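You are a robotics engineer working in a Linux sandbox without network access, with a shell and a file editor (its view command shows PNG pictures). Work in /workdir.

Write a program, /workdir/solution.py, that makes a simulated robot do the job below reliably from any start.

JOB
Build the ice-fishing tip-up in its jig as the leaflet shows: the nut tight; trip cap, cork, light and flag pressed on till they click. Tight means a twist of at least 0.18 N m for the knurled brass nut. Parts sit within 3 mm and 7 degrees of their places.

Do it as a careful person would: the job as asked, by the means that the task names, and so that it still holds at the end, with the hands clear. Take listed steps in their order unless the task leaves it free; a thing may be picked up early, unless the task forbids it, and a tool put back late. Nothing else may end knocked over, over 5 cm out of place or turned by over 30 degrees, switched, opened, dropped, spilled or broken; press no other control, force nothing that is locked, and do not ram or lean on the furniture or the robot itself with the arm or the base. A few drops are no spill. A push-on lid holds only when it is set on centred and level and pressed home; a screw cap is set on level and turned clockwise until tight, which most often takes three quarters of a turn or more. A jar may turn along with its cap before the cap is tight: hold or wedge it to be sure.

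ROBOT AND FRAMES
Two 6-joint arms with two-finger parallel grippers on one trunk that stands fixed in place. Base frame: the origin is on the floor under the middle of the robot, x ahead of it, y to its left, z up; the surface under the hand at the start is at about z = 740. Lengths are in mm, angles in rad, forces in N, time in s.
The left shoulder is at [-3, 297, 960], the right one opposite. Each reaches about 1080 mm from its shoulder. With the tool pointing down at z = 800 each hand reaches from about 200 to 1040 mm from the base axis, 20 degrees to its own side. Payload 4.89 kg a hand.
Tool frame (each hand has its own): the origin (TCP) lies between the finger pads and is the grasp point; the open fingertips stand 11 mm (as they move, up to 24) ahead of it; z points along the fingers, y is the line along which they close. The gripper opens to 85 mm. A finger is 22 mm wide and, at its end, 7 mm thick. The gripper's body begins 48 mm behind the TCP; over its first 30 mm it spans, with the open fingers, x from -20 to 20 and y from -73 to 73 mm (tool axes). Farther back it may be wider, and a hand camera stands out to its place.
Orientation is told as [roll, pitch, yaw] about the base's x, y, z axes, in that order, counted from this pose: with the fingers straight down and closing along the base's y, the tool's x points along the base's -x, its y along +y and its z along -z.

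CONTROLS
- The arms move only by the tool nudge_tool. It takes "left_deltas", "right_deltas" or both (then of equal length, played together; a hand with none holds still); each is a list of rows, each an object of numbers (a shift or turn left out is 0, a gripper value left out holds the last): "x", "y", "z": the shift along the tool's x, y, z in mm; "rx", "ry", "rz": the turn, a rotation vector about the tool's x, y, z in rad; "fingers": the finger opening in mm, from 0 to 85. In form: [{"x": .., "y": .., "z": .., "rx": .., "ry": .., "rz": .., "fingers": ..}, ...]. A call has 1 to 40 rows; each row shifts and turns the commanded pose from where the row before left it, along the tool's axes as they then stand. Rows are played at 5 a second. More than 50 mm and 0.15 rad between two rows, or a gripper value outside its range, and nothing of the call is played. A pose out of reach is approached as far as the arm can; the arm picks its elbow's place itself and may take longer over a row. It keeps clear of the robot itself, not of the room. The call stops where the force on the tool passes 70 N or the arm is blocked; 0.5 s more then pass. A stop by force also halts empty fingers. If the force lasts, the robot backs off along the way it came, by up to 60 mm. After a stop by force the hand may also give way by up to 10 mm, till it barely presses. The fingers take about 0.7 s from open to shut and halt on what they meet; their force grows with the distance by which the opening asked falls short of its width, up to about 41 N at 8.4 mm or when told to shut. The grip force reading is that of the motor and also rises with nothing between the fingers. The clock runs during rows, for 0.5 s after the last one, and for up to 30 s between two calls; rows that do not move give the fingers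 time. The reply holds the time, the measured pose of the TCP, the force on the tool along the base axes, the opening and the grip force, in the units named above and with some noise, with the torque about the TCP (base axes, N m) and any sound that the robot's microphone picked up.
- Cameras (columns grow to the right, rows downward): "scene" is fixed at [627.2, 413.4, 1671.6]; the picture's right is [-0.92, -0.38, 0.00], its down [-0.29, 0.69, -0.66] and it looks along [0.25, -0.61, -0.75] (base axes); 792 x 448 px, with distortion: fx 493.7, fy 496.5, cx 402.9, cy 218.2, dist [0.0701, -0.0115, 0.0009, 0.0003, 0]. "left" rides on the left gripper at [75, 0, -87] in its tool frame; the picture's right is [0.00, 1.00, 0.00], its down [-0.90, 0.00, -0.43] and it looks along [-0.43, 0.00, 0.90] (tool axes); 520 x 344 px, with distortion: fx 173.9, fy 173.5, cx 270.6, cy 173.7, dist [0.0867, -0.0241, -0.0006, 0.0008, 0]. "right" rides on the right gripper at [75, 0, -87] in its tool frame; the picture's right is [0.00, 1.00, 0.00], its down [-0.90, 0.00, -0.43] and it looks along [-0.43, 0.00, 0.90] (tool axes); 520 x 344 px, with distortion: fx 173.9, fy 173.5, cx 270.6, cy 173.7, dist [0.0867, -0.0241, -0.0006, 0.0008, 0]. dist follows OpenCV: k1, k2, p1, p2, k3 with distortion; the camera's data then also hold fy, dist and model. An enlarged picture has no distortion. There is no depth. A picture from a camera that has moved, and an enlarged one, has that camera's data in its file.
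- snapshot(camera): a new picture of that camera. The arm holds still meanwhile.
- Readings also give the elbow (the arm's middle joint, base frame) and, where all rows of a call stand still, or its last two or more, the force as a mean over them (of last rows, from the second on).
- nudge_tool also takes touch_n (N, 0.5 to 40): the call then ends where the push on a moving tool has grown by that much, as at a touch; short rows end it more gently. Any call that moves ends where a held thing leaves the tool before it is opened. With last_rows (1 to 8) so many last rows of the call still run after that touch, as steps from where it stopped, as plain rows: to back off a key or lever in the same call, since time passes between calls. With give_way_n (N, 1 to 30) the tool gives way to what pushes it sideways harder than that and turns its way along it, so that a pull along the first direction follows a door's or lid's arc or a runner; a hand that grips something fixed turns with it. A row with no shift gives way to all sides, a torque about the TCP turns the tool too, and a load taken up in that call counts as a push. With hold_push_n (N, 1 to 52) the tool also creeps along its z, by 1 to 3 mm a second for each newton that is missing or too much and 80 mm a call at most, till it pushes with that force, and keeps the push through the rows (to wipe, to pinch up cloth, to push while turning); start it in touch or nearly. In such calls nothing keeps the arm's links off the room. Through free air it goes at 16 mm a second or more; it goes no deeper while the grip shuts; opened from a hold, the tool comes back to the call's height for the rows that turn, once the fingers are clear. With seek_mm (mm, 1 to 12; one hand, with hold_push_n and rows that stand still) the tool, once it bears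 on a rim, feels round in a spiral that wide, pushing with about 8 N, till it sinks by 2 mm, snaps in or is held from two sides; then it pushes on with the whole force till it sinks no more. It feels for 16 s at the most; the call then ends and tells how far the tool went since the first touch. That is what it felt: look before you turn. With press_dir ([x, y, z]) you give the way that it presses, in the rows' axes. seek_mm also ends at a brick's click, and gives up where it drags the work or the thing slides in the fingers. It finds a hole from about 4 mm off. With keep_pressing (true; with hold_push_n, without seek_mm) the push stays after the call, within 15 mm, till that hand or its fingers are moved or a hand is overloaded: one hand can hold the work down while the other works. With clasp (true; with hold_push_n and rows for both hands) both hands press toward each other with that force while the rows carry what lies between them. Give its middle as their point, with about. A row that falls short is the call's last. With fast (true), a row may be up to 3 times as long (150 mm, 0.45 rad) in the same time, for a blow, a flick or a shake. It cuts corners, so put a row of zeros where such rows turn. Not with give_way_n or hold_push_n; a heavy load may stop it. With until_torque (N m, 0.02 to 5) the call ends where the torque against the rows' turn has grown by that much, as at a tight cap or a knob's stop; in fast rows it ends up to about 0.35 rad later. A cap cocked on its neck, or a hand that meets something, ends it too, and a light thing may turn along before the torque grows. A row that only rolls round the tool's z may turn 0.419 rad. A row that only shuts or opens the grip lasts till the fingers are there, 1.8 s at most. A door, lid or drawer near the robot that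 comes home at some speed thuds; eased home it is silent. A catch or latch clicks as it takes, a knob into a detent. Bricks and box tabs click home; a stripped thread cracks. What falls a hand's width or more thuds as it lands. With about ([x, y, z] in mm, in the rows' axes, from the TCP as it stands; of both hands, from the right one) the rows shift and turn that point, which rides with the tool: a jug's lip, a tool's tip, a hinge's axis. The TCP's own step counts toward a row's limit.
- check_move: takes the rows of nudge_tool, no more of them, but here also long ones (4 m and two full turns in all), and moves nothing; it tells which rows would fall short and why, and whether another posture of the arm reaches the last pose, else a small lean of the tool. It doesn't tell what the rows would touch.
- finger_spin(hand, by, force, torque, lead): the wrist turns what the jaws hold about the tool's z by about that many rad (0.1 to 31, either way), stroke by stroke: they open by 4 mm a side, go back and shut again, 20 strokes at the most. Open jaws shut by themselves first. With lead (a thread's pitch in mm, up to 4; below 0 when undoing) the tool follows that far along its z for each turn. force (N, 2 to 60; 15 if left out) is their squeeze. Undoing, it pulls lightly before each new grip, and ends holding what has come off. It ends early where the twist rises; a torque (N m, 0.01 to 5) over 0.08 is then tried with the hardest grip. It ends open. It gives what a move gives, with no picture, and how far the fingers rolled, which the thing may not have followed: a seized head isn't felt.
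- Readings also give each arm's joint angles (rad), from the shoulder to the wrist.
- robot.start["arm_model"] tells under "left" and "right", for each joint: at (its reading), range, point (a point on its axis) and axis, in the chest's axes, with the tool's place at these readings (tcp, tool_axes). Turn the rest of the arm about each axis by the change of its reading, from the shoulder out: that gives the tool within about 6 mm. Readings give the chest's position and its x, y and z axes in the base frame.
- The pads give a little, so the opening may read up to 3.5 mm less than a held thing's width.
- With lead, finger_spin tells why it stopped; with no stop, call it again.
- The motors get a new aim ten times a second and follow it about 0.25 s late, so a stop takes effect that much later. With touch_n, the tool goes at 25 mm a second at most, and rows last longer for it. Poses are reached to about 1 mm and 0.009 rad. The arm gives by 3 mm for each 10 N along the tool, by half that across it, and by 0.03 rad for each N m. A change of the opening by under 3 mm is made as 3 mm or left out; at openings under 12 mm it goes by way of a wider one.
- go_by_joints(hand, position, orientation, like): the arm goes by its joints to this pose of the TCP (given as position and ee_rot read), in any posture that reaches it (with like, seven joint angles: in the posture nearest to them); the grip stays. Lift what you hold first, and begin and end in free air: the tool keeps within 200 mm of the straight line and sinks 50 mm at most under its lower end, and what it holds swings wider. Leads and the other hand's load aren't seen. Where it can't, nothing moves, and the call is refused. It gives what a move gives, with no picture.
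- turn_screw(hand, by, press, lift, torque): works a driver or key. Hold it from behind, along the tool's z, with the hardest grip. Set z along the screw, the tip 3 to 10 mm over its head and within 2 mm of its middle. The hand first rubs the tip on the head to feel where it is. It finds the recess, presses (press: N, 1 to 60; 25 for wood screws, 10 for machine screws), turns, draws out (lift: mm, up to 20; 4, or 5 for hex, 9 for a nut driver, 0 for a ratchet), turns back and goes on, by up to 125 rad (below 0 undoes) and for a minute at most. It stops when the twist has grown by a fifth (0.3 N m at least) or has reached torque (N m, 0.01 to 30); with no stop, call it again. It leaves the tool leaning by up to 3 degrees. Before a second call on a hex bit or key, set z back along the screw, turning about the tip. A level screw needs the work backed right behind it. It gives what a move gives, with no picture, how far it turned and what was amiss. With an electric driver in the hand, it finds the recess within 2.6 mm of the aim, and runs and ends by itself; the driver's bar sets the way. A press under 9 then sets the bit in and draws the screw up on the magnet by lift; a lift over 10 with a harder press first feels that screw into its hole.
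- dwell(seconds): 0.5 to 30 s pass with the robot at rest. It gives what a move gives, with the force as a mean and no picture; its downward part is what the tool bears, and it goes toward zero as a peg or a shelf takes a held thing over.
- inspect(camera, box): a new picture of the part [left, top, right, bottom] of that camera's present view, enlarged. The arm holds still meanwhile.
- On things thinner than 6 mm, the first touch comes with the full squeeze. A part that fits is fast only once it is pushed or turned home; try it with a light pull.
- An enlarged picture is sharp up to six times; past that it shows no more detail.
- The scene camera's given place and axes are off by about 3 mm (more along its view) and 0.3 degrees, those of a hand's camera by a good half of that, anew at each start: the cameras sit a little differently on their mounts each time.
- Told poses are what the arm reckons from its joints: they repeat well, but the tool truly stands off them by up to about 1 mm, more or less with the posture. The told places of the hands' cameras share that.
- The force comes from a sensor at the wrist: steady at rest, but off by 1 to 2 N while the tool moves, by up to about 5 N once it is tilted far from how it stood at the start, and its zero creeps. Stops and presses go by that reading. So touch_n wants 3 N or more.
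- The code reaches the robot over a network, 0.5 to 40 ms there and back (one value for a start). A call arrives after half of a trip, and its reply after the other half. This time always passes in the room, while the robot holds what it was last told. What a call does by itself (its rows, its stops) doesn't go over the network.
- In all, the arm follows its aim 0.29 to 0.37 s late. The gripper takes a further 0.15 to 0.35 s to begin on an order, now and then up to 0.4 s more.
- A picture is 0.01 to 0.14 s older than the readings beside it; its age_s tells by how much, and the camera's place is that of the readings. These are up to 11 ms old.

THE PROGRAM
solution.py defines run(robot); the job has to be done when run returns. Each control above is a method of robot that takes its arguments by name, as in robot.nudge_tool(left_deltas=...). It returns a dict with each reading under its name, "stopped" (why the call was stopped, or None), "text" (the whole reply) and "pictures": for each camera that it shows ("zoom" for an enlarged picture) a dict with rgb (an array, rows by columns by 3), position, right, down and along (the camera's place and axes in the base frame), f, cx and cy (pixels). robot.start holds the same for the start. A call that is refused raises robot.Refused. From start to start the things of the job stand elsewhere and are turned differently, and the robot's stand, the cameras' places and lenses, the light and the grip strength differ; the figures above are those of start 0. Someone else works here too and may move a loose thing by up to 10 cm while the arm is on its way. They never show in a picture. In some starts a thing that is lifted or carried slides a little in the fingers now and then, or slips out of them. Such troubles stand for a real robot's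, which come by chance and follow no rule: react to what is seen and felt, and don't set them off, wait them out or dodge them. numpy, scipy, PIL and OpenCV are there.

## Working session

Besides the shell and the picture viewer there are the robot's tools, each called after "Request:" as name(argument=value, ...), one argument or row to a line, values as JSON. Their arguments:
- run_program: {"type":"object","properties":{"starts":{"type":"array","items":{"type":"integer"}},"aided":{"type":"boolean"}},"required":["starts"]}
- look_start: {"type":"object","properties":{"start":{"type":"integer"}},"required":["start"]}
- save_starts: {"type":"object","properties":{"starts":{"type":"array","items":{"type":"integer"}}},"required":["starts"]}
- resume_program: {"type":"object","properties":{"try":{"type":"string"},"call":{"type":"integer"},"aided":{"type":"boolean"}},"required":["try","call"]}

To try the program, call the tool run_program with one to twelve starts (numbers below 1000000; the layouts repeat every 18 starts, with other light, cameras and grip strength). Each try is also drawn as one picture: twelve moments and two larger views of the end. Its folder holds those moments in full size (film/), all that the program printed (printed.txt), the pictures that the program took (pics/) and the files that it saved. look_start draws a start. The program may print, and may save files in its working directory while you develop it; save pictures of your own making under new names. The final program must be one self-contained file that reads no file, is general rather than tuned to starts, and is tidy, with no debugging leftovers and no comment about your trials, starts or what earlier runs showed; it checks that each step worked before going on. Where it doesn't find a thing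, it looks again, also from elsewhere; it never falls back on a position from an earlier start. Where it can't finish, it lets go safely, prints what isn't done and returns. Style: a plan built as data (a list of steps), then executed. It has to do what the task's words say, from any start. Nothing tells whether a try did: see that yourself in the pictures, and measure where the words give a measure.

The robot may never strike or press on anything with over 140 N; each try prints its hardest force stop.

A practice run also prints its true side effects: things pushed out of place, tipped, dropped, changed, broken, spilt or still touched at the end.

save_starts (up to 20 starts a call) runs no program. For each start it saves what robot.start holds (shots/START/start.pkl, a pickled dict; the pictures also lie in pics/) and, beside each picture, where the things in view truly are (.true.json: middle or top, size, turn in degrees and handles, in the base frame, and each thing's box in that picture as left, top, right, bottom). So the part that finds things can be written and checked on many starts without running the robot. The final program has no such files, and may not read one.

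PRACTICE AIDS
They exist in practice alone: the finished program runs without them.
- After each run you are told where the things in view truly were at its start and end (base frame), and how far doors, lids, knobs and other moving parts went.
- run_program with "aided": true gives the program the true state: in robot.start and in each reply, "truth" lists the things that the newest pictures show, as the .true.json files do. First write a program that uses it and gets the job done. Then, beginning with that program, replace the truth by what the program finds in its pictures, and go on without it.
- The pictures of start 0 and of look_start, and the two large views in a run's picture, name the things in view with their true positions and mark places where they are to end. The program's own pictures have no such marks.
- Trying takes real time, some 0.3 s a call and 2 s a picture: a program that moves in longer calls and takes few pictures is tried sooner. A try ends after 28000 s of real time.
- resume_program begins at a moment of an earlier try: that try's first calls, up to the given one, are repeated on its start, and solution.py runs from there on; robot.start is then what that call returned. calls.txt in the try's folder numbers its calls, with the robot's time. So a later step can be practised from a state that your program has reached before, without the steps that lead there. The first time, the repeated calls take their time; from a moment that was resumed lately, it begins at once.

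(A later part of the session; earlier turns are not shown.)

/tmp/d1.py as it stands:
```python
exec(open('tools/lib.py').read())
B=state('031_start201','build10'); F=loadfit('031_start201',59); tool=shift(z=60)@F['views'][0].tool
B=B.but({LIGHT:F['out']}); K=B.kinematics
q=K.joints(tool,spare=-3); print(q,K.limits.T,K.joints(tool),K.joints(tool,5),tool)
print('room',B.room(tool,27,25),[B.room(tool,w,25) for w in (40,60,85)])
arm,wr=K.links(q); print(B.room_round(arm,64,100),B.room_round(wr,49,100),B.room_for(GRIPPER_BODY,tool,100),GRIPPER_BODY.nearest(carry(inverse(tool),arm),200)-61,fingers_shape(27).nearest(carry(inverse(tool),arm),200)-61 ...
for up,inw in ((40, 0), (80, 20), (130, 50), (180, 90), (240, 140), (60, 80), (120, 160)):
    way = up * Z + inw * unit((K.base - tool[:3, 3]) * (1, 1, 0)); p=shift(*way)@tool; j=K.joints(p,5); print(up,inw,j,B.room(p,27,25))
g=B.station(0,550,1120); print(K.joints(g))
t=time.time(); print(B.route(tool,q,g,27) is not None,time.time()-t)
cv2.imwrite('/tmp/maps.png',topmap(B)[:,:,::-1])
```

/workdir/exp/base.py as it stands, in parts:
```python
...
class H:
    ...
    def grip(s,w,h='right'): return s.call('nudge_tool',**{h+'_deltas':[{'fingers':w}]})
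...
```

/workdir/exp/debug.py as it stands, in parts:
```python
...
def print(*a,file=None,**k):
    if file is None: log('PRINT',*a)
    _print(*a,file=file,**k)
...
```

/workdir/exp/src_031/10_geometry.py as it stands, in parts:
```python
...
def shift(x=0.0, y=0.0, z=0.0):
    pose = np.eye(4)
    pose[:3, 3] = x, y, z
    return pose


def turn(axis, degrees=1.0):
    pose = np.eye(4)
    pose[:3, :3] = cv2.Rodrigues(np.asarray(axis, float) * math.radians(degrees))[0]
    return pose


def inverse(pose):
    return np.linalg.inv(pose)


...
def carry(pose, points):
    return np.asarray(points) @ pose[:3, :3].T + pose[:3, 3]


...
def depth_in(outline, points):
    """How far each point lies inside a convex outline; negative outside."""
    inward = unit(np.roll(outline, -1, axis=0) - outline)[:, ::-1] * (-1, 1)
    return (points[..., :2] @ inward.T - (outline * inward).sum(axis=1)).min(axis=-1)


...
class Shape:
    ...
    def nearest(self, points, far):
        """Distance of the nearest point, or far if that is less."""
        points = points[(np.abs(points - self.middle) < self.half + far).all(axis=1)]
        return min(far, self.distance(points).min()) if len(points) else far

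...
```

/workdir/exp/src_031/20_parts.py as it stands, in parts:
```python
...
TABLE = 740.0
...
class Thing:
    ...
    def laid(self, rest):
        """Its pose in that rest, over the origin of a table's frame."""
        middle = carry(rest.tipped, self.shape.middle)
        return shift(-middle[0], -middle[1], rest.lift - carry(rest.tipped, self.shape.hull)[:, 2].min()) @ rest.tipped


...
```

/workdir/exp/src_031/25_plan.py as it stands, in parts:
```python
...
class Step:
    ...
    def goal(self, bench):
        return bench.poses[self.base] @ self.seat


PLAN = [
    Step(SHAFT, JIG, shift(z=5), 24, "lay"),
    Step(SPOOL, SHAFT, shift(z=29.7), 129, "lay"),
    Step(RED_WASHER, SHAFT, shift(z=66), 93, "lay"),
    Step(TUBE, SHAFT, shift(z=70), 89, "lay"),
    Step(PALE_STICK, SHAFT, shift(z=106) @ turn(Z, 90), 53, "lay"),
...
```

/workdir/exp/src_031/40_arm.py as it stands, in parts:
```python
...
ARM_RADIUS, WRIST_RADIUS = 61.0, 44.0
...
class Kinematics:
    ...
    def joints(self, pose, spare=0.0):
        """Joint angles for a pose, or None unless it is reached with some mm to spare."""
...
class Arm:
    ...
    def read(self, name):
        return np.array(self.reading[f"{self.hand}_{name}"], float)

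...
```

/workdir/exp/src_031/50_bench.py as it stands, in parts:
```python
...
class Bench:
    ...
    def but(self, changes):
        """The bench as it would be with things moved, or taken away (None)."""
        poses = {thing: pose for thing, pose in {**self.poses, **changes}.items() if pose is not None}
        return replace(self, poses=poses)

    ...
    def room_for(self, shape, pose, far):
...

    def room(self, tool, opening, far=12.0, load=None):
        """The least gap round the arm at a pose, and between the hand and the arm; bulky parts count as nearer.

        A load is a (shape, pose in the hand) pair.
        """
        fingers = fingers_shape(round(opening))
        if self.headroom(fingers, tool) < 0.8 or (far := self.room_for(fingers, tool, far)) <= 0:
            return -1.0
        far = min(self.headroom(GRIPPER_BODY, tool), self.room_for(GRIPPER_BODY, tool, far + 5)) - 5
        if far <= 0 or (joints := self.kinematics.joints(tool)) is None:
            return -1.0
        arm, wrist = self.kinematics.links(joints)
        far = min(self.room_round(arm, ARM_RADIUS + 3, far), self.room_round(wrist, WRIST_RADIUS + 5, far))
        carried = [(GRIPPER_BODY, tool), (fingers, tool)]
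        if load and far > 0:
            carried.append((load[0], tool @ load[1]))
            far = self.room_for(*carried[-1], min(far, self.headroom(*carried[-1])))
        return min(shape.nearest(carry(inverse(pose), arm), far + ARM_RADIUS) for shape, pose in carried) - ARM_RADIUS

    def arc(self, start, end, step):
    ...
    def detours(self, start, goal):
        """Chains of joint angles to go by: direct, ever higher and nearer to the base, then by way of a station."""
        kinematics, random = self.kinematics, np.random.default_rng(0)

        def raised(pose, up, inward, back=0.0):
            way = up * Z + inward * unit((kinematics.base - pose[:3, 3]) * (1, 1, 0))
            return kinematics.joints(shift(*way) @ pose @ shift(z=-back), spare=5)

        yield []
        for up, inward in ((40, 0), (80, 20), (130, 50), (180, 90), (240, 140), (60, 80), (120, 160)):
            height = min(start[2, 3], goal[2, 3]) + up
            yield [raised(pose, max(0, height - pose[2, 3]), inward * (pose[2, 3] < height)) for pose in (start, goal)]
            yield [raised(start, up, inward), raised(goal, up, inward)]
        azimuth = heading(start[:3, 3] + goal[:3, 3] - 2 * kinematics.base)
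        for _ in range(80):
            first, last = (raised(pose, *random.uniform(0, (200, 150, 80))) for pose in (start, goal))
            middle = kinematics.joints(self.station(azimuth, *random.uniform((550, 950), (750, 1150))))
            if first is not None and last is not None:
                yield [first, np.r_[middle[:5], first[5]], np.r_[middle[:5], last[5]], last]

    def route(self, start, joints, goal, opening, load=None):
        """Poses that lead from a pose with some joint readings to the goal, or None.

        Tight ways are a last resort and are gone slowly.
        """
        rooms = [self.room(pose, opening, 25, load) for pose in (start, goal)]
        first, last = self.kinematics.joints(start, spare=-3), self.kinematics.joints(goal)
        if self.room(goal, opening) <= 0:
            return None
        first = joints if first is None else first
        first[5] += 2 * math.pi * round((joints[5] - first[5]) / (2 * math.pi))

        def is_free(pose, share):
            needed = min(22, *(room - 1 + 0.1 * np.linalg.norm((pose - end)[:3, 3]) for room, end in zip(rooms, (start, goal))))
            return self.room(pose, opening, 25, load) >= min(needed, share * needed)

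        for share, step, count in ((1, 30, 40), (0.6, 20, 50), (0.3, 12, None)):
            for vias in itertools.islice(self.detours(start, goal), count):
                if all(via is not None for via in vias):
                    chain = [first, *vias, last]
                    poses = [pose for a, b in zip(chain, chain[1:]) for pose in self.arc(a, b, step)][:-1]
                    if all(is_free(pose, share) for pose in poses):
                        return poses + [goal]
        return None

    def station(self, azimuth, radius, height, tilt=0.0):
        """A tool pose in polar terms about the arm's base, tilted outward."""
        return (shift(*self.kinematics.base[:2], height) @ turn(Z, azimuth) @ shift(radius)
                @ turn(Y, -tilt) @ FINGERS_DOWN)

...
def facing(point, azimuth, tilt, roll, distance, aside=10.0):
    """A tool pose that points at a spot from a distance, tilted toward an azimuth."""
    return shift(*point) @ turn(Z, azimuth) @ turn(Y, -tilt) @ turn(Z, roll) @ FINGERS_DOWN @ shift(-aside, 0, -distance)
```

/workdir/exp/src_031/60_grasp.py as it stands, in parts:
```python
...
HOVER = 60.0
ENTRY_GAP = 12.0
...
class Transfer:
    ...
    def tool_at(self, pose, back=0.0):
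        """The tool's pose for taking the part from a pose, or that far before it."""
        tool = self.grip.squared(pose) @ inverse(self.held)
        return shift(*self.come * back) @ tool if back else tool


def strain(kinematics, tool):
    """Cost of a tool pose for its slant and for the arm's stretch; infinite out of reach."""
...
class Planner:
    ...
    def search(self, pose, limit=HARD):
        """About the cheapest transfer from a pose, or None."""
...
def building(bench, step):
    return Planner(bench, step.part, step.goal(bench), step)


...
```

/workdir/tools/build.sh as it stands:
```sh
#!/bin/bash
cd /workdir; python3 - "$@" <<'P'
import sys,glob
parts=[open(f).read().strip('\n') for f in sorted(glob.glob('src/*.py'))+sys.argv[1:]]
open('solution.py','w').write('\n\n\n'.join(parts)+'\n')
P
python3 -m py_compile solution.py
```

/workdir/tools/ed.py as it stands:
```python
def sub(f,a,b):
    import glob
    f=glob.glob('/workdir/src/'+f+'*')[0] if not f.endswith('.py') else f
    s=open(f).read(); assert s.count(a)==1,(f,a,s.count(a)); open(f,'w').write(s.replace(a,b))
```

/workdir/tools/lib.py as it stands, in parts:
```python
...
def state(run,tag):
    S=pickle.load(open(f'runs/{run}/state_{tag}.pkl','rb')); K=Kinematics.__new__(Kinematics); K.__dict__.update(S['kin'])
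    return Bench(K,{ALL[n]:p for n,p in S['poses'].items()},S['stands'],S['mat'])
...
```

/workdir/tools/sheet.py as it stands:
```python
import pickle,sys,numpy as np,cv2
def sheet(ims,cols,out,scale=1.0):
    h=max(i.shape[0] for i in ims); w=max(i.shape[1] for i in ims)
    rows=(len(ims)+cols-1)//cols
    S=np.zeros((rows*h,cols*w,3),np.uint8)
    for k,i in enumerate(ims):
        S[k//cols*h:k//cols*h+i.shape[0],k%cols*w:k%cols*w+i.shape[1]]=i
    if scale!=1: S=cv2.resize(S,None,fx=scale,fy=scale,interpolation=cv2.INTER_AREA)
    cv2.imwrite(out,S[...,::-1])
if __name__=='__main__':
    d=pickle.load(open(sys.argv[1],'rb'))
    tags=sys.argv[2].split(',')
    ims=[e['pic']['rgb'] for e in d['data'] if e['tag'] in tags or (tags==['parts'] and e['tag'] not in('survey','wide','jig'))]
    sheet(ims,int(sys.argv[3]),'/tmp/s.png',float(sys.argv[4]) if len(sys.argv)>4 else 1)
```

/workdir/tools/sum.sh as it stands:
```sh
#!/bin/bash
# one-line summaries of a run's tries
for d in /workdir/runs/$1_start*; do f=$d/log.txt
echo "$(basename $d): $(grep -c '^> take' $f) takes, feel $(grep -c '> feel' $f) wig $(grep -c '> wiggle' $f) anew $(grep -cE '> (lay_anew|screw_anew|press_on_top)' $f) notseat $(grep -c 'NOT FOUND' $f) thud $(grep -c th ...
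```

```bash
cd /workdir; cat > tools/troute.py <<'E'
exec(open('tools/lib.py').read())
import collections
half=int(sys.argv[1]); runs=sorted(os.path.basename(d) for d in glob.glob('runs/031_start*'))[half::2]
res=collections.Counter(); T=[]; fails=[]
for run in runs:
    rng=np.random.default_rng(int(run[-3:]))
    for k in (0,2,4,5,8,9,10,11):
        if not os.path.exists(f'runs/{run}/state_build{k}.pkl'): continue
        B=state(run,f'build{k}'); st=PLAN[k]; part=st.part
        for rep in range(3):
            rest=part.rests[0] if k>1 and k!=2 else part.rests[-1]
            for _ in range(50):
                P=shift(*rng.uniform((650,-700),(1020,150)),TABLE)@turn(Z,rng.uniform(0,360))@part.laid(rest)
                if B.but({part:None}).room_for(part.shape,P,8)>=8 and depth_in(B.mat,P[:3,3])>20: break
            b=B.but({part:P}); tr=building(b,st).search(P)
            if not tr: res['noplan']+=1; continue
            home=b.station(10,750,1000); hover=tr.tool_at(P,HOVER); top=shift(z=st.entry+ENTRY_GAP)@tr.goal@inverse(tr.held); away=shift(*tr.leave*HOVER+Z*tr.slide)@tr.goal@inverse(tr.held)
            done=b.but({part:tr.goal})
            for name,bb,s,g,o,load in (('in',b,home,hover,tr.opening,None),('carry',b.but({part:None}),hover,top,tr.grip.width,(part.shape,tr.held)),('out',done,away,home,tr.grip.width+10,None)):
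                t=time.time(); r=bb.route(s,b.kinematics.joints(s),g,o,load); T.append(time.time()-t); res[name,bool(r)]+=1
                if not r: print(run,k,name,'cost %.1f'%tr.cost,np.round([bb.room(s,o,25,load),bb.room(g,o,25,load)],1),np.round(b.kinematics.joints(s),2),np.round(b.kinematics.joints(g),2),flush=True); fails.append((run,k,name,P,s,g,o,load and load[1],tr.goal))
print(sorted(res.items(),key=str),np.mean(T),np.max(T)); pickle.dump(fails,open(f'/tmp/rf{half}.pkl','wb'))
E
export OMP_NUM_THREADS=1 OPENBLAS_NUM_THREADS=1; (timeout 1500 python tools/troute.py 0 > /tmp/tr0.txt 2>&1 & timeout 1500 python tools/troute.py 1 > /tmp/tr1.txt 2>&1; wait); cat /tmp/tr0.txt /tmp/tr1.txt
```

```text
[('noplan', 34), (('carry', True), 110), (('in', True), 110), (('out', True), 110)] 0.11105665654847116 2.5187902450561523
[('noplan', 30), (('carry', True), 111), (('in', True), 111), (('out', True), 111)] 0.10380494272386706 3.904123306274414
```

```bash
cd /workdir; cat > tools/tesc.py <<'E'
exec(open('tools/lib.py').read())
import collections
half=int(sys.argv[1]); runs=sorted(os.path.basename(d) for d in glob.glob('runs/031_start*'))[half::2]
res=collections.Counter(); T=[]
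for run in runs:
    rng=np.random.default_rng(int(run[-3:]))
    for k in (2,6,10):
        B=state(run,f'build{k}'); n=0
        while n<14:
            P=np.array([*rng.uniform((600,-750),(1050,200)),755]); tool=facing(P,rng.uniform(0,360),rng.uniform(30,70),rng.choice([0,180,90,-90]),15,0); hover=shift(z=60)@tool
            if strain(B.kinematics,tool)>6 or not 0.8<min(B.room(tool,30),B.room(hover,30)) or B.room(hover,30)>11: continue
            n+=1; t=time.time(); r=B.route(hover,B.kinematics.joints(hover),B.station(0,550,1120),30); T.append(time.time()-t); res[bool(r)]+=1
            if not r: print(run,k,np.round(hover[:3,3]),np.round(B.room(hover,30,25),1),np.round(B.kinematics.joints(hover),2),flush=True)
print(res,np.mean(T),np.max(T))
E
export OMP_NUM_THREADS=1 OPENBLAS_NUM_THREADS=1; (timeout 250 python tools/tesc.py 0 > /tmp/tr0.txt 2>&1 & timeout 250 python tools/tesc.py 1 > /tmp/tr1.txt 2>&1; wait); cat /tmp/tr0.txt /tmp/tr1.txt
cat > /tmp/e.py <<'E'
exec(open('tools/ed.py').read())
sub('50','''    def room(self, tool, opening, far=12.0, load=None):
        """The least gap round the arm at a pose, and between the hand and the arm; bulky parts count as nearer.

        A load is a (shape, pose in the hand) pair.
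        """''','''    def room(self, tool, opening, far=12.0, load=None, own=1.0):
        """The least gap round the arm at a pose; bulky parts count as nearer.

        A load is a (shape, pose in the hand) pair. The gap between the hand and the arm counts own times.
        """''')
sub('50','''        return min(shape.nearest(carry(inverse(pose), arm), far + ARM_RADIUS) for shape, pose in carried) - ARM_RADIUS
''','''        to_arm = min(shape.nearest(carry(inverse(pose), arm), far + ARM_RADIUS) for shape, pose in carried) - ARM_RADIUS
        return min(far, own * to_arm)
''')
sub('50','''        rooms = [self.room(pose, opening, 25, load) for pose in (start, goal)]
''','''        room_at = partial(self.room, opening=opening, far=25, load=load, own=10)
        rooms = room_at(start), room_at(goal)
''')
sub('50','return self.room(pose, opening, 25, load) >= min(needed','return room_at(pose) >= min(needed')
E
python /tmp/e.py; echo; (timeout 250 python tools/tesc.py 0 > /tmp/tr0.txt 2>&1 & timeout 250 python tools/tesc.py 1 > /tmp/tr1.txt 2>&1; wait); cat /tmp/tr0.txt /tmp/tr1.txt; python /tmp/d1.py | tail -1
```

```text
031_start200 10 [767.  96. 824.] 2.5 [ 0.69  1.37  0.34  1.52  2.46 -1.33]
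031_start204 2 [ 824. -620.  823.] 4.4 [-0.17  1.06  1.04  1.94  2.55 -1.38]
031_start206 6 [656.  80. 822.] 4.1 [ 0.8   1.05  1.1   1.98  2.62 -1.38]
031_start206 10 [697. 179. 822.] 3.9 [ 0.85  1.35  0.51  1.68  2.68 -1.38]
031_start210 6 [786.  69. 824.] 1.3 [ 0.66  1.37  0.33  1.5   2.47 -1.32]
Counter({True: 247, False: 5}) 0.444054695348891 5.417694807052612
031_start201 2 [ 819. -326.  825.] 1.7 [ 0.18  0.99  1.08  1.86  2.4  -1.29]
031_start201 2 [671. -42. 824.] 1.9 [ 0.64  0.91  1.33  2.04  2.52 -1.34]
031_start201 2 [ 635. -231.  823.] 2.0 [ 0.43  0.72  1.73  2.26  2.55 -1.34]
031_start201 2 [ 794. -368.  822.] 6.5 [ 0.17  0.96  1.3   2.11  2.62 -1.4 ]
031_start205 6 [ 597. -104.  823.] 4.7 [ 0.64  0.74  1.69  2.27  2.54 -1.37]
031_start205 6 [ 820. -436.  825.] 1.9 [ 0.04  0.98  1.1   1.88  2.4  -1.29]
031_start205 10 [ 797. -395.  826.] 3.6 [0.06 0.81 1.53 2.62 2.26 1.15]
031_start207 2 [ 655. -439.  823.] 2.7 [ 0.09  0.72  1.77  2.29  2.58 -1.34]
031_start207 6 [804.  -7. 823.] 3.6 [ 0.59  1.24  0.69  1.76  2.61 -1.38]
031_start209 6 [ 772. -600.  825.] 2.6 [-0.19  0.92  1.22  1.93  2.38 -1.29]
031_start209 6 [761.  94. 824.] 1.8 [ 0.7   1.33  0.43  1.57  2.48 -1.33]
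031_start209 10 [ 706. -292.  824.] 5.2 [ 0.29  0.79  1.56  2.2   2.5  -1.38]
031_start211 2 [ 644. -311.  822.] 5.5 [ 0.32  0.75  1.79  2.35  2.67 -1.36]
031_start211 6 [ 686. -182.  821.] 4.2 [ 0.49  0.87  1.54  2.2   2.68 -1.35]
Counter({True: 238, False: 14}) 0.5916341013378568 5.30950927734375

Counter({True: 252}) 0.06721026651442998 2.4526596069335938
031_start201 2 [671. -42. 824.] 1.9 [ 0.64  0.91  1.33  2.04  2.52 -1.34]
031_start201 2 [ 635. -231.  823.] 2.0 [ 0.43  0.72  1.73  2.26  2.55 -1.34]
031_start205 10 [ 797. -395.  826.] 3.6 [0.06 0.81 1.53 2.62 2.26 1.15]
031_start207 2 [ 655. -439.  823.] 2.7 [ 0.09  0.72  1.77  2.29  2.58 -1.34]
031_start211 2 [ 644. -311.  822.] 5.5 [ 0.32  0.75  1.79  2.35  2.67 -1.36]
031_start211 6 [ 686. -182.  821.] 4.2 [ 0.49  0.87  1.54  2.2   2.68 -1.35]
Counter({True: 246, False: 6}) 0.15577984423864455 4.424088478088379
True 0.17221593856811523
```

```bash
cd /workdir; cat > /tmp/e.py <<'E'
exec(open('tools/ed.py').read())
sub('50','''        for _ in range(80):
            first, last = (raised(pose, *random.uniform(0, (200, 150, 80))) for pose in (start, goal))
            middle = kinematics.joints(self.station(azimuth, *random.uniform((550, 950), (750, 1150))))
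            if first is not None and last is not None:
                yield [first, np.r_[middle[:5], first[5]], np.r_[middle[:5], last[5]], last]
''','''        for widest_roll in np.linspace(0, 2, 100):
            first, last = (raised(pose, *random.uniform(0, (200, 150, 80))) for pose in (start, goal))
            middle = kinematics.joints(self.station(azimuth, *random.uniform((550, 950), (750, 1150))))
            if first is not None and last is not None:
                rolls = np.array([first[5], last[5]]) + widest_roll * random.uniform(-1, 1, 2)
                yield [first, *map(np.append, (first[:5], middle[:5], middle[:5], last[:5]), rolls.repeat(2)), last]
''')
E
python /tmp/e.py; export OMP_NUM_THREADS=1 OPENBLAS_NUM_THREADS=1; (timeout 250 python tools/tesc.py 0 > /tmp/tr0.txt 2>&1 & timeout 250 python tools/tesc.py 1 > /tmp/tr1.txt 2>&1; wait); cat /tmp/tr0.txt /tmp/tr1.txt
```

```text
Counter({True: 252}) 0.07542517450120714 2.981717348098755
031_start201 2 [671. -42. 824.] 1.9 [ 0.64  0.91  1.33  2.04  2.52 -1.34]
031_start201 2 [ 635. -231.  823.] 2.0 [ 0.43  0.72  1.73  2.26  2.55 -1.34]
031_start205 10 [ 797. -395.  826.] 3.6 [0.06 0.81 1.53 2.62 2.26 1.15]
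031_start207 2 [ 655. -439.  823.] 2.7 [ 0.09  0.72  1.77  2.29  2.58 -1.34]
Counter({True: 248, False: 4}) 0.18481296584719703 6.4346604347229
```

```bash
cd /workdir; cat > /tmp/e.py <<'E'
exec(open('tools/ed.py').read())
sub('50','far=12.0, load=None, own=1.0):','far=12.0, load=None, passing=False):')
sub('50','''The gap between the hand and the arm counts own times.''','''In passing, the hand may come nearer to its own arm.''')
sub('50','''far + ARM_RADIUS) for shape, pose in carried) - ARM_RADIUS
        return min(far, own * to_arm)''','''ARM_RADIUS + 30) for shape, pose in carried) - ARM_RADIUS
        return min(far, 10 * to_arm if passing else to_arm - 3)''')
sub('50','own=10)','passing=True)')
E
python /tmp/e.py; export OMP_NUM_THREADS=1 OPENBLAS_NUM_THREADS=1; (timeout 250 python tools/tesc.py 0 > /tmp/tr0.txt 2>&1 & timeout 250 python tools/tesc.py 1 > /tmp/tr1.txt 2>&1; wait); cat /tmp/tr0.txt /tmp/tr1.txt; grep -n "\.room(" src/*.py | cut -c1-170
```

```text
Counter({True: 252}) 0.07023692320263575 3.0405092239379883
031_start205 10 [ 797. -395.  826.] 3.6 [0.06 0.81 1.53 2.62 2.26 1.15]
Counter({True: 251, False: 1}) 0.09962244733931526 5.523949861526489
src/50_bench.py:137:        if self.room(goal, opening) <= 0:
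src/60_grasp.py:106:                room = min(room, self.bench.room(there @ tool, opening, room))
src/60_grasp.py:127:                room = self.bench.room(tool, opening, room) if room > 0 else room
src/60_grasp.py:166:            room = self.bench.room(shift(z=slide) @ tool, width + LETTING_GO, 7)
src/60_grasp.py:169:                    room = self.bench.room(shift(z=height) @ tool, width, room)
src/60_grasp.py:300:        if not bench.failed_at(first) and all(planner.bench.room(tool, 0) > 1.5 for tool in path):
src/70_scout.py:107:            if all(self.bench.room(pose, width, 6) >= 6 for width in np.linspace(arm.opening, opening, 4)):
src/70_scout.py:191:            if not bench.failed_at(tool) and all(bench.room(tool, opening, 15) >= 15 for opening in (OPEN, 30)):
src/80_hand.py:218:        if self.bench.room(shift(z=4) @ goal @ inverse(hold.held), arm.opening) <= 0:
src/90_build.py:173:        free = itertools.takewhile(lambda pose: self.bench.room(pose, self.arm.opening) > 0, poses[1:])
src/90_build.py:251:        if not any(others.room(tool, 0) > 3 and self.go(shift(z=15) @ tool) for tool in tools):
```

```bash
cd /workdir; rm -rf exp/src_031; cp -r src exp/src_032; bash tools/build.sh exp/debug.py
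```

```text
(no output)
```

Request:
run_program(
  starts=[212,213,214,215,216,217,218,219,220,221,222,223],
)

```text
start 212: the program ran to its end; ended at 1178 s after 472 calls; force stops 0; side effects: none; picture: runs/032_start212/film.png
truly, at the start (base frame, mm): spool shaft middle [910.0, -560.0, 824.0], turned -90.0 degrees; line spool middle [811.0, -600.0, 758.0], turned -5.0 degrees; red drag washer middle [870.0, -90.0, 756.0], turned -90.0 degrees; black guide tube middle [650.0, -544.0, 758.0], turned -85.0 degrees; pale cross stick middle [719.0, -113.0, 750.0], turned -120.0 degrees; orange flag stick middle [1030.0, -189.0, 750.0], turned 88.0 degrees; steel top washer middle [870.0, -35.0, 756.0], turned -90.0 degrees; knurled brass nut middle [967.0, -666.0, 747.0], turned -168.0 degrees; black trip cap middle [674.0, -614.0, 749.0], turned -162.0 degrees; red signal flag middle [827.0, -438.0, 748.0], turned 9.0 degrees; green strike light middle [950.0, -557.0, 749.0], turned 57.0 degrees; hook cork middle [843.0, -493.0, 749.0], turned -107.0 degrees
truly, at the end (base frame, mm): spool shaft middle [890.0, -335.0, 825.0], turned -93.0 degrees; line spool middle [890.0, -336.0, 793.0], turned -67.0 degrees; red drag washer middle [890.0, -335.0, 813.0], turned -108.0 degrees; black guide tube middle [890.0, -335.0, 833.0], turned -58.0 degrees; pale cross stick middle [890.0, -335.0, 861.0], turned 90.0 degrees; orange flag stick middle [890.0, -335.0, 861.0], turned 180.0 degrees; steel top washer middle [890.0, -335.0, 873.0], turned 165.0 degrees; knurled brass nut middle [890.0, -335.0, 882.0], turned -167.0 degrees; black trip cap middle [890.0, -335.0, 904.0], turned 178.0 degrees; red signal flag middle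 [766.0, -335.0, 921.0], turned -180.0 degrees; green strike light middle [996.0, -335.0, 881.0], turned 179.0 degrees; hook cork middle [953.0, -335.0, 875.0], turned -171.0 degrees
Setback: the knurled brass nut has slipped out.
The tip-up is built.

start 213: the program ran to its end; ended at 1088 s after 435 calls; force stops 0; side effects: none; picture: runs/032_start213/film.png
truly, at the start (base frame, mm): spool shaft middle [910.0, -460.0, 824.0], turned -90.0 degrees; line spool middle [976.0, -315.0, 758.0], turned 3.0 degrees; red drag washer middle [870.0, 10.0, 756.0], turned -90.0 degrees; black guide tube middle [826.0, -471.0, 758.0], turned 157.0 degrees; pale cross stick middle [734.0, -221.0, 750.0], turned -84.0 degrees; orange flag stick middle [798.0, 50.0, 750.0], turned 89.0 degrees; steel top washer middle [870.0, 65.0, 756.0], turned -90.0 degrees; knurled brass nut middle [1001.0, -597.0, 747.0], turned 61.0 degrees; black trip cap middle [656.0, -151.0, 749.0], turned 21.0 degrees; red signal flag middle [978.0, -624.0, 746.0], turned -9.0 degrees; green strike light middle [951.0, -509.0, 749.0], turned 39.0 degrees; hook cork middle [839.0, -531.0, 749.0], turned -165.0 degrees
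truly, at the end (base frame, mm): spool shaft middle [890.0, -235.0, 825.0], turned -92.0 degrees; line spool middle [890.0, -235.0, 793.0], turned 15.0 degrees; red drag washer middle [890.0, -235.0, 813.0], turned 174.0 degrees; black guide tube middle [890.0, -235.0, 833.0], turned -176.0 degrees; pale cross stick middle [890.0, -235.0, 861.0], turned 90.0 degrees; orange flag stick middle [890.0, -235.0, 861.0], turned -180.0 degrees; steel top washer middle [890.0, -235.0, 873.0], turned 165.0 degrees; knurled brass nut middle [890.0, -235.0, 882.0], turned 19.0 degrees; black trip cap middle [890.0, -235.0, 904.0], turned -1.0 degrees; red signal flag middle [765.0, -235.0, 921.0], turned -179.0 degrees; green strike light middle [995.0, -234.0, 881.0], turned 154.0 degrees; hook cork middle [952.0, -235.0, 875.0], turned -169.0 degrees
The tip-up is built.

start 214: the program ran to its end; ended at 1136 s after 444 calls; force stops 0; side effects: none; picture: runs/032_start214/film.png
truly, at the start (base frame, mm): spool shaft middle [910.0, -510.0, 824.0], turned -90.0 degrees; line spool middle [836.0, -740.0, 758.0], turned -91.0 degrees; red drag washer middle [870.0, -40.0, 756.0], turned -90.0 degrees; black guide tube middle [811.0, -507.0, 758.0], turned -57.0 degrees; pale cross stick middle [683.0, -171.0, 750.0], turned 108.0 degrees; orange flag stick middle [800.0, -250.0, 750.0], turned 104.0 degrees; steel top washer middle [870.0, 17.0, 756.0], turned -86.0 degrees; knurled brass nut middle [673.0, -359.0, 747.0], turned -95.0 degrees; black trip cap middle [670.0, -506.0, 749.0], turned 76.0 degrees; red signal flag middle [823.0, -400.0, 748.0], turned 78.0 degrees; green strike light middle [807.0, -449.0, 749.0], turned -7.0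 degrees; hook cork middle [852.0, -574.0, 749.0], turned -66.0 degrees
truly, at the end (base frame, mm): spool shaft middle [890.0, -285.0, 825.0], turned -90.0 degrees; line spool middle [891.0, -285.0, 793.0], turned -57.0 degrees; red drag washer middle [890.0, -286.0, 813.0], turned -147.0 degrees; black guide tube middle [890.0, -285.0, 833.0], turned -57.0 degrees; pale cross stick middle [890.0, -285.0, 861.0], turned 90.0 degrees; orange flag stick middle [890.0, -285.0, 861.0], turned -180.0 degrees; steel top washer middle [890.0, -286.0, 873.0], turned 180.0 degrees; knurled brass nut middle [890.0, -285.0, 882.0], turned -32.0 degrees; black trip cap middle [890.0, -285.0, 904.0], turned 180.0 degrees; red signal flag middle [765.0, -286.0, 921.0], turned -179.0 degrees; green strike light middle [995.0, -285.0, 881.0], turned 178.0 degrees; hook cork middle [952.0, -285.0, 875.0], turned -152.0 degrees
The tip-up is built.

start 215: the program ran to its end; ended at 1142 s after 464 calls; force stops 0; side effects: none; picture: runs/032_start215/film.png
truly, at the start (base frame, mm): spool shaft middle [910.0, -510.0, 824.0], turned -90.0 degrees; line spool middle [960.0, -757.0, 758.0], turned 70.0 degrees; red drag washer middle [870.0, -40.0, 756.0], turned -90.0 degrees; black guide tube middle [808.0, -693.0, 758.0], turned -148.0 degrees; pale cross stick middle [751.0, -155.0, 750.0], turned 107.0 degrees; orange flag stick middle [649.0, -145.0, 750.0], turned 97.0 degrees; steel top washer middle [870.0, 11.0, 756.0], turned -93.0 degrees; knurled brass nut middle [972.0, -573.0, 747.0], turned 73.0 degrees; black trip cap middle [827.0, -506.0, 749.0], turned -102.0 degrees; red signal flag middle [723.0, -618.0, 746.0], turned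 33.0 degrees; green strike light middle [799.0, -593.0, 749.0], turned -19.0 degrees; hook cork middle [800.0, -306.0, 749.0], turned 40.0 degrees
truly, at the end (base frame, mm): spool shaft middle [890.0, -285.0, 825.0], turned -93.0 degrees; line spool middle [890.0, -285.0, 793.0], turned 73.0 degrees; red drag washer middle [890.0, -285.0, 813.0], turned -155.0 degrees; black guide tube middle [889.0, -285.0, 833.0], turned -123.0 degrees; pale cross stick middle [890.0, -285.0, 861.0], turned 90.0 degrees; orange flag stick middle [890.0, -285.0, 861.0], turned 180.0 degrees; steel top washer middle [890.0, -285.0, 873.0], turned 157.0 degrees; knurled brass nut middle [889.0, -285.0, 882.0], turned 64.0 degrees; black trip cap middle [889.0, -285.0, 904.0], turned 1.0 degrees; red signal flag middle [765.0, -286.0, 920.0], turned -178.0 degrees; green strike light middle [995.0, -285.0, 882.0], turned 173.0 degrees; hook cork middle [952.0, -285.0, 875.0], turned 135.0 degrees
Setback: the line spool has slipped out.
The tip-up is built.

start 216: the program ran to its end; ended at 1053 s after 407 calls; force stops 0; side effects: none; picture: runs/032_start216/film.png
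truly, at the start (base frame, mm): spool shaft middle [910.0, -460.0, 824.0], turned -90.0 degrees; line spool middle [983.0, -267.0, 758.0], turned -64.0 degrees; red drag washer middle [870.0, 10.0, 756.0], turned -90.0 degrees; black guide tube middle [778.0, -403.0, 758.0], turned -75.0 degrees; pale cross stick middle [664.0, -103.0, 750.0], turned 100.0 degrees; orange flag stick middle [798.0, -26.0, 750.0], turned 76.0 degrees; steel top washer middle [870.0, 65.0, 756.0], turned -90.0 degrees; knurled brass nut middle [976.0, -386.0, 747.0], turned -80.0 degrees; black trip cap middle [956.0, -677.0, 749.0], turned 109.0 degrees; red signal flag middle [886.0, -724.0, 746.0], turned -23.0 degrees; green strike light middle [672.0, -324.0, 749.0], turned -155.0 degrees; hook cork middle [755.0, -338.0, 749.0], turned 11.0 degrees
truly, at the end (base frame, mm): spool shaft middle [890.0, -235.0, 825.0], turned -91.0 degrees; line spool middle [891.0, -235.0, 793.0], turned -125.0 degrees; red drag washer middle [890.0, -235.0, 813.0], turned -159.0 degrees; black guide tube middle [890.0, -235.0, 833.0], turned -47.0 degrees; pale cross stick middle [890.0, -235.0, 861.0], turned -90.0 degrees; orange flag stick middle [890.0, -235.0, 861.0], turned 180.0 degrees; steel top washer middle [890.0, -235.0, 873.0], turned 180.0 degrees; knurled brass nut middle [890.0, -235.0, 882.0], turned -86.0 degrees; black trip cap middle [890.0, -235.0, 904.0], turned -179.0 degrees; red signal flag middle [765.0, -236.0, 921.0], turned -176.0 degrees; green strike light middle [995.0, -236.0, 881.0], turned 150.0 degrees; hook cork middle [952.0, -236.0, 875.0], turned -85.0 degrees
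The tip-up is built.

start 217: the program ran to its end; ended at 1150 s after 442 calls; force stops 0; side effects: none; picture: runs/032_start217/film.png
truly, at the start (base frame, mm): spool shaft middle [910.0, -460.0, 824.0], turned -90.0 degrees; line spool middle [975.0, -147.0, 758.0], turned -72.0 degrees; red drag washer middle [870.0, 10.0, 756.0], turned -90.0 degrees; black guide tube middle [833.0, -438.0, 758.0], turned -7.0 degrees; pale cross stick middle [700.0, 35.0, 750.0], turned 70.0 degrees; orange flag stick middle [782.0, 69.0, 750.0], turned 90.0 degrees; steel top washer middle [870.0, 65.0, 756.0], turned -90.0 degrees; knurled brass nut middle [742.0, -513.0, 747.0], turned 40.0 degrees; black trip cap middle [650.0, -625.0, 749.0], turned 95.0 degrees; red signal flag middle [704.0, -613.0, 750.0], turned -78.0 degrees; green strike light middle [866.0, -306.0, 754.0], turned -5.0 degrees; hook cork middle [977.0, -369.0, 749.0], turned 153.0 degrees
truly, at the end (base frame, mm): spool shaft middle [890.0, -235.0, 825.0], turned -93.0 degrees; line spool middle [890.0, -235.0, 793.0], turned -136.0 degrees; red drag washer middle [890.0, -235.0, 813.0], turned -161.0 degrees; black guide tube middle [890.0, -235.0, 833.0], turned 19.0 degrees; pale cross stick middle [890.0, -235.0, 861.0], turned -90.0 degrees; orange flag stick middle [890.0, -235.0, 861.0], turned 180.0 degrees; steel top washer middle [890.0, -235.0, 873.0], turned 180.0 degrees; knurled brass nut middle [890.0, -235.0, 882.0], turned -4.0 degrees; black trip cap middle [890.0, -235.0, 904.0], turned -1.0 degrees; red signal flag middle [766.0, -234.0, 921.0], turned 179.0 degrees; green strike light middle [995.0, -235.0, 882.0], turned -151.0 degrees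; hook cork middle [952.0, -235.0, 875.0], turned -162.0 degrees
The tip-up is built.

start 218: the program ran to its end; ended at 1102 s after 418 calls; force stops 0; side effects: none; picture: runs/032_start218/film.png
truly, at the start (base frame, mm): spool shaft middle [910.0, -460.0, 824.0], turned -90.0 degrees; line spool middle [667.0, -564.0, 758.0], turned 9.0 degrees; red drag washer middle [870.0, 10.0, 756.0], turned -90.0 degrees; black guide tube middle [783.0, -583.0, 758.0], turned 165.0 degrees; pale cross stick middle [961.0, -50.0, 750.0], turned -84.0 degrees; orange flag stick middle [772.0, 4.0, 750.0], turned 89.0 degrees; steel top washer middle [870.0, 65.0, 756.0], turned -90.0 degrees; knurled brass nut middle [772.0, -318.0, 747.0], turned -90.0 degrees; black trip cap middle [950.0, -400.0, 749.0], turned 161.0 degrees; red signal flag middle [774.0, -419.0, 746.0], turned -116.0 degrees; green strike light middle [745.0, -544.0, 749.0], turned -179.0 degrees; hook cork middle [958.0, -283.0, 749.0], turned 24.0 degrees
truly, at the end (base frame, mm): spool shaft middle [890.0, -235.0, 825.0], turned -93.0 degrees; line spool middle [890.0, -235.0, 793.0], turned 155.0 degrees; red drag washer middle [891.0, -235.0, 813.0], turned -158.0 degrees; black guide tube middle [891.0, -235.0, 833.0], turned -169.0 degrees; pale cross stick middle [890.0, -235.0, 861.0], turned 90.0 degrees; orange flag stick middle [890.0, -235.0, 861.0], turned 180.0 degrees; steel top washer middle [890.0, -235.0, 873.0], turned -180.0 degrees; knurled brass nut middle [890.0, -235.0, 882.0], turned -154.0 degrees; black trip cap middle [890.0, -235.0, 904.0], turned 179.0 degrees; red signal flag middle [766.0, -235.0, 921.0], turned -179.0 degrees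; green strike light middle [995.0, -235.0, 881.0], turned -149.0 degrees; hook cork middle [952.0, -235.0, 875.0], turned -118.0 degrees
The tip-up is built.

start 219: the program ran to its end; ended at 1031 s after 419 calls; force stops 0; side effects: none; picture: runs/032_start219/film.png
truly, at the start (base frame, mm): spool shaft middle [910.0, -460.0, 824.0], turned -90.0 degrees; line spool middle [706.0, -604.0, 758.0], turned 113.0 degrees; red drag washer middle [870.0, 10.0, 756.0], turned -90.0 degrees; black guide tube middle [728.0, -181.0, 758.0], turned -142.0 degrees; pale cross stick middle [683.0, 133.0, 750.0], turned 66.0 degrees; orange flag stick middle [783.0, 23.0, 750.0], turned -93.0 degrees; steel top washer middle [869.0, 56.0, 756.0], turned -90.0 degrees; knurled brass nut middle [845.0, -442.0, 747.0], turned -146.0 degrees; black trip cap middle [795.0, -246.0, 749.0], turned -175.0 degrees; red signal flag middle [980.0, -663.0, 746.0], turned -21.0 degrees; green strike light middle [866.0, -626.0, 749.0], turned 66.0 degrees; hook cork middle [643.0, -307.0, 749.0], turned 168.0 degrees
truly, at the end (base frame, mm): spool shaft middle [890.0, -235.0, 825.0], turned -93.0 degrees; line spool middle [890.0, -235.0, 793.0], turned -99.0 degrees; red drag washer middle [890.0, -235.0, 813.0], turned -158.0 degrees; black guide tube middle [890.0, -235.0, 833.0], turned -146.0 degrees; pale cross stick middle [890.0, -235.0, 861.0], turned 90.0 degrees; orange flag stick middle [890.0, -235.0, 861.0], turned 180.0 degrees; steel top washer middle [890.0, -235.0, 873.0], turned 180.0 degrees; knurled brass nut middle [890.0, -235.0, 882.0], turned -168.0 degrees; black trip cap middle [890.0, -235.0, 904.0], turned 179.0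 degrees; red signal flag middle [766.0, -235.0, 921.0], turned -177.0 degrees; green strike light middle [996.0, -235.0, 881.0], turned 153.0 degrees; hook cork middle [952.0, -235.0, 875.0], turned 158.0 degrees
The tip-up is built.

start 220: the program ran to its end; ended at 1340 s after 517 calls; force stops 0; side effects: none; picture: runs/032_start220/film.png
truly, at the start (base frame, mm): spool shaft middle [910.0, -510.0, 824.0], turned -90.0 degrees; line spool middle [779.0, -445.0, 758.0], turned -78.0 degrees; red drag washer middle [870.0, -40.0, 756.0], turned -90.0 degrees; black guide tube middle [808.0, -542.0, 758.0], turned -161.0 degrees; pale cross stick middle [662.0, -73.0, 750.0], turned -100.0 degrees; orange flag stick middle [814.0, -3.0, 750.0], turned -92.0 degrees; steel top washer middle [870.0, 15.0, 756.0], turned -90.0 degrees; knurled brass nut middle [984.0, -400.0, 747.0], turned -24.0 degrees; black trip cap middle [652.0, -591.0, 749.0], turned 53.0 degrees; red signal flag middle [735.0, -612.0, 746.0], turned 67.0 degrees; green strike light middle [790.0, -343.0, 749.0], turned 93.0 degrees; hook cork middle [725.0, -297.0, 749.0], turned 32.0 degrees
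truly, at the end (base frame, mm): spool shaft middle [890.0, -285.0, 825.0], turned -93.0 degrees; line spool middle [890.0, -285.0, 793.0], turned 69.0 degrees; red drag washer middle [890.0, -285.0, 813.0], turned 172.0 degrees; black guide tube middle [890.0, -285.0, 833.0], turned -134.0 degrees; pale cross stick middle [890.0, -285.0, 861.0], turned -90.0 degrees; orange flag stick middle [890.0, -285.0, 861.0], turned -180.0 degrees; steel top washer middle [890.0, -285.0, 873.0], turned -165.0 degrees; knurled brass nut middle [890.0, -285.0, 882.0], turned -109.0 degrees; black trip cap middle [890.0, -285.0, 904.0], turned 179.0 degrees; red signal flag middle [765.0, -285.0, 921.0], turned -179.0 degrees; green strike light middle [995.0, -285.0, 881.0], turned 46.0 degrees; hook cork middle [952.0, -285.0, 875.0], turned -167.0 degrees
Setback: the green strike light has moved.
Setback: the green strike light wasn't grasped.
Setback: the part has slipped out on the way.
The tip-up is built.

start 221: the program ran to its end; ended at 1032 s after 405 calls; force stops 0; side effects: none; picture: runs/032_start221/film.png
truly, at the start (base frame, mm): spool shaft middle [910.0, -460.0, 824.0], turned -90.0 degrees; line spool middle [780.0, -513.0, 758.0], turned 164.0 degrees; red drag washer middle [870.0, 10.0, 756.0], turned -90.0 degrees; black guide tube middle [849.0, -637.0, 758.0], turned -11.0 degrees; pale cross stick middle [735.0, 94.0, 750.0], turned 107.0 degrees; orange flag stick middle [1009.0, -127.0, 750.0], turned -108.0 degrees; steel top washer middle [870.0, 65.0, 756.0], turned -90.0 degrees; knurled brass nut middle [986.0, -568.0, 747.0], turned -88.0 degrees; black trip cap middle [708.0, -596.0, 749.0], turned -133.0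 degrees; red signal flag middle [805.0, -663.0, 746.0], turned 2.0 degrees; green strike light middle [802.0, -606.0, 749.0], turned 29.0 degrees; hook cork middle [703.0, -377.0, 749.0], turned -140.0 degrees
truly, at the end (base frame, mm): spool shaft middle [890.0, -235.0, 825.0], turned -92.0 degrees; line spool middle [889.0, -235.0, 793.0], turned -49.0 degrees; red drag washer middle [890.0, -235.0, 813.0], turned -156.0 degrees; black guide tube middle [889.0, -235.0, 833.0], turned 15.0 degrees; pale cross stick middle [890.0, -235.0, 861.0], turned -90.0 degrees; orange flag stick middle [890.0, -235.0, 861.0], turned 180.0 degrees; steel top washer middle [890.0, -235.0, 873.0], turned 180.0 degrees; knurled brass nut middle [890.0, -235.0, 882.0], turned -100.0 degrees; black trip cap middle [890.0, -235.0, 904.0], turned 179.0 degrees; red signal flag middle [765.0, -235.0, 921.0], turned 180.0 degrees; green strike light middle [995.0, -235.0, 882.0], turned 154.0 degrees; hook cork middle [952.0, -235.0, 875.0], turned 167.0 degrees
The tip-up is built.

start 222: the program ran to its end; ended at 1045 s after 428 calls; force stops 0; side effects: none; picture: runs/032_start222/film.png
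truly, at the start (base frame, mm): spool shaft middle [910.0, -460.0, 824.0], turned -90.0 degrees; line spool middle [977.0, -455.0, 758.0], turned 70.0 degrees; red drag washer middle [870.0, 10.0, 756.0], turned -90.0 degrees; black guide tube middle [644.0, -475.0, 758.0], turned -150.0 degrees; pale cross stick middle [868.0, -81.0, 750.0], turned -174.0 degrees; orange flag stick middle [765.0, 88.0, 750.0], turned 108.0 degrees; steel top washer middle [870.0, 65.0, 756.0], turned -90.0 degrees; knurled brass nut middle [984.0, -641.0, 747.0], turned 33.0 degrees; black trip cap middle [783.0, -296.0, 749.0], turned -167.0 degrees; red signal flag middle [953.0, -671.0, 746.0], turned -160.0 degrees; green strike light middle [799.0, -678.0, 749.0], turned -50.0 degrees; hook cork middle [872.0, -299.0, 754.0], turned -178.0 degrees
truly, at the end (base frame, mm): spool shaft middle [890.0, -235.0, 825.0], turned -91.0 degrees; line spool middle [891.0, -235.0, 793.0], turned 98.0 degrees; red drag washer middle [890.0, -236.0, 813.0], turned -153.0 degrees; black guide tube middle [889.0, -236.0, 833.0], turned -121.0 degrees; pale cross stick middle [890.0, -235.0, 861.0], turned -90.0 degrees; orange flag stick middle [890.0, -236.0, 861.0], turned -180.0 degrees; steel top washer middle [890.0, -236.0, 873.0], turned -166.0 degrees; knurled brass nut middle [890.0, -235.0, 882.0], turned 20.0 degrees; black trip cap middle [890.0, -235.0, 904.0], turned 179.0 degrees; red signal flag middle [765.0, -237.0, 921.0], turned -178.0 degrees; green strike light middle [994.0, -235.0, 881.0], turned 178.0 degrees; hook cork middle [952.0, -235.0, 875.0], turned -169.0 degrees
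The tip-up is built.

start 223: the program ran to its end; ended at 1269 s after 509 calls; force stops 0; side effects: none; picture: runs/032_start223/film.png
truly, at the start (base frame, mm): spool shaft middle [969.0, -318.0, 824.0], turned -45.0 degrees; line spool middle [879.0, -131.0, 758.0], turned -12.0 degrees; red drag washer middle [608.0, -14.0, 756.0], turned -45.0 degrees; black guide tube middle [611.0, -325.0, 758.0], turned -37.0 degrees; pale cross stick middle [440.0, -21.0, 750.0], turned -51.0 degrees; orange flag stick middle [679.0, -160.0, 750.0], turned -81.0 degrees; steel top washer middle [579.0, 14.0, 756.0], turned -43.0 degrees; knurled brass nut middle [1009.0, -456.0, 747.0], turned 48.0 degrees; black trip cap middle [946.0, -263.0, 749.0], turned 13.0 degrees; red signal flag middle [896.0, -502.0, 746.0], turned 112.0 degrees; green strike light middle [1078.0, -483.0, 749.0], turned -107.0 degrees; hook cork middle [856.0, -357.0, 749.0], turned -166.0 degrees; tip-up leaflet middle [756.0, 158.0, 873.0], turned -47.0 degrees
truly, at the end (base frame, mm): line spool middle [796.0, -173.0, 793.0], turned -89.0 degrees; red drag washer middle [795.0, -173.0, 813.0], turned 12.0 degrees; black guide tube middle [795.0, -174.0, 833.0], turned -24.0 degrees; pale cross stick middle [795.0, -174.0, 861.0], turned -45.0 degrees; orange flag stick middle [795.0, -174.0, 861.0], turned -135.0 degrees; steel top washer middle [795.0, -174.0, 873.0], turned 19.0 degrees; knurled brass nut middle [795.0, -174.0, 882.0], turned -5.0 degrees; black trip cap middle [795.0, -174.0, 904.0], turned 46.0 degrees; red signal flag middle [707.0, -262.0, 920.0], turned -135.0 degrees; green strike light middle [869.0, -99.0, 882.0], turned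 -84.0 degrees; hook cork middle [839.0, -130.0, 875.0], turned 158.0 degrees
Setback: the green strike light wasn't grasped.
Setback: the green strike light wasn't grasped.
The tip-up is built.
```

```bash
cd /workdir; bash tools/sum.sh 032
```

```text
032_start212: 18 takes, feel 0 wig 0 anew 0 notseat 0 thud 0 snaps 14 22 14 14 [1565s]
032_start213: 15 takes, feel 0 wig 1 anew 0 notseat 0 thud 0 snaps 14 22 14 22 [1564s]
032_start214: 15 takes, feel 0 wig 0 anew 0 notseat 0 thud 0 snaps 14 14 14 22 [1687s]
032_start215: 16 takes, feel 1 wig 2 anew 0 notseat 0 thud 0 snaps 14 22 14 22 [1463s]
032_start216: 14 takes, feel 0 wig 0 anew 0 notseat 0 thud 0 snaps 14 22 14 22 [1487s]
032_start217: 14 takes, feel 0 wig 3 anew 0 notseat 0 thud 0 snaps 14 14 14 14 [1574s]
032_start218: 14 takes, feel 0 wig 0 anew 1 notseat 0 thud 0 snaps 14 40 14 14 [1820s]
032_start219: 14 takes, feel 1 wig 1 anew 0 notseat 0 thud 0 snaps 14 14 14 14 [1456s]
032_start220: 18 takes, feel 0 wig 0 anew 0 notseat 0 thud 1 snaps 14 14 14 14 [1706s]
032_start221: 14 takes, feel 0 wig 0 anew 0 notseat 0 thud 0 snaps 14 14 14 22 [1308s]
032_start222: 15 takes, feel 0 wig 0 anew 0 notseat 0 thud 0 snaps 14 22 14 22 [1383s]
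032_start223: 19 takes, feel 0 wig 0 anew 0 notseat 0 thud 0 snaps 14 14 14 22 [1657s]
```

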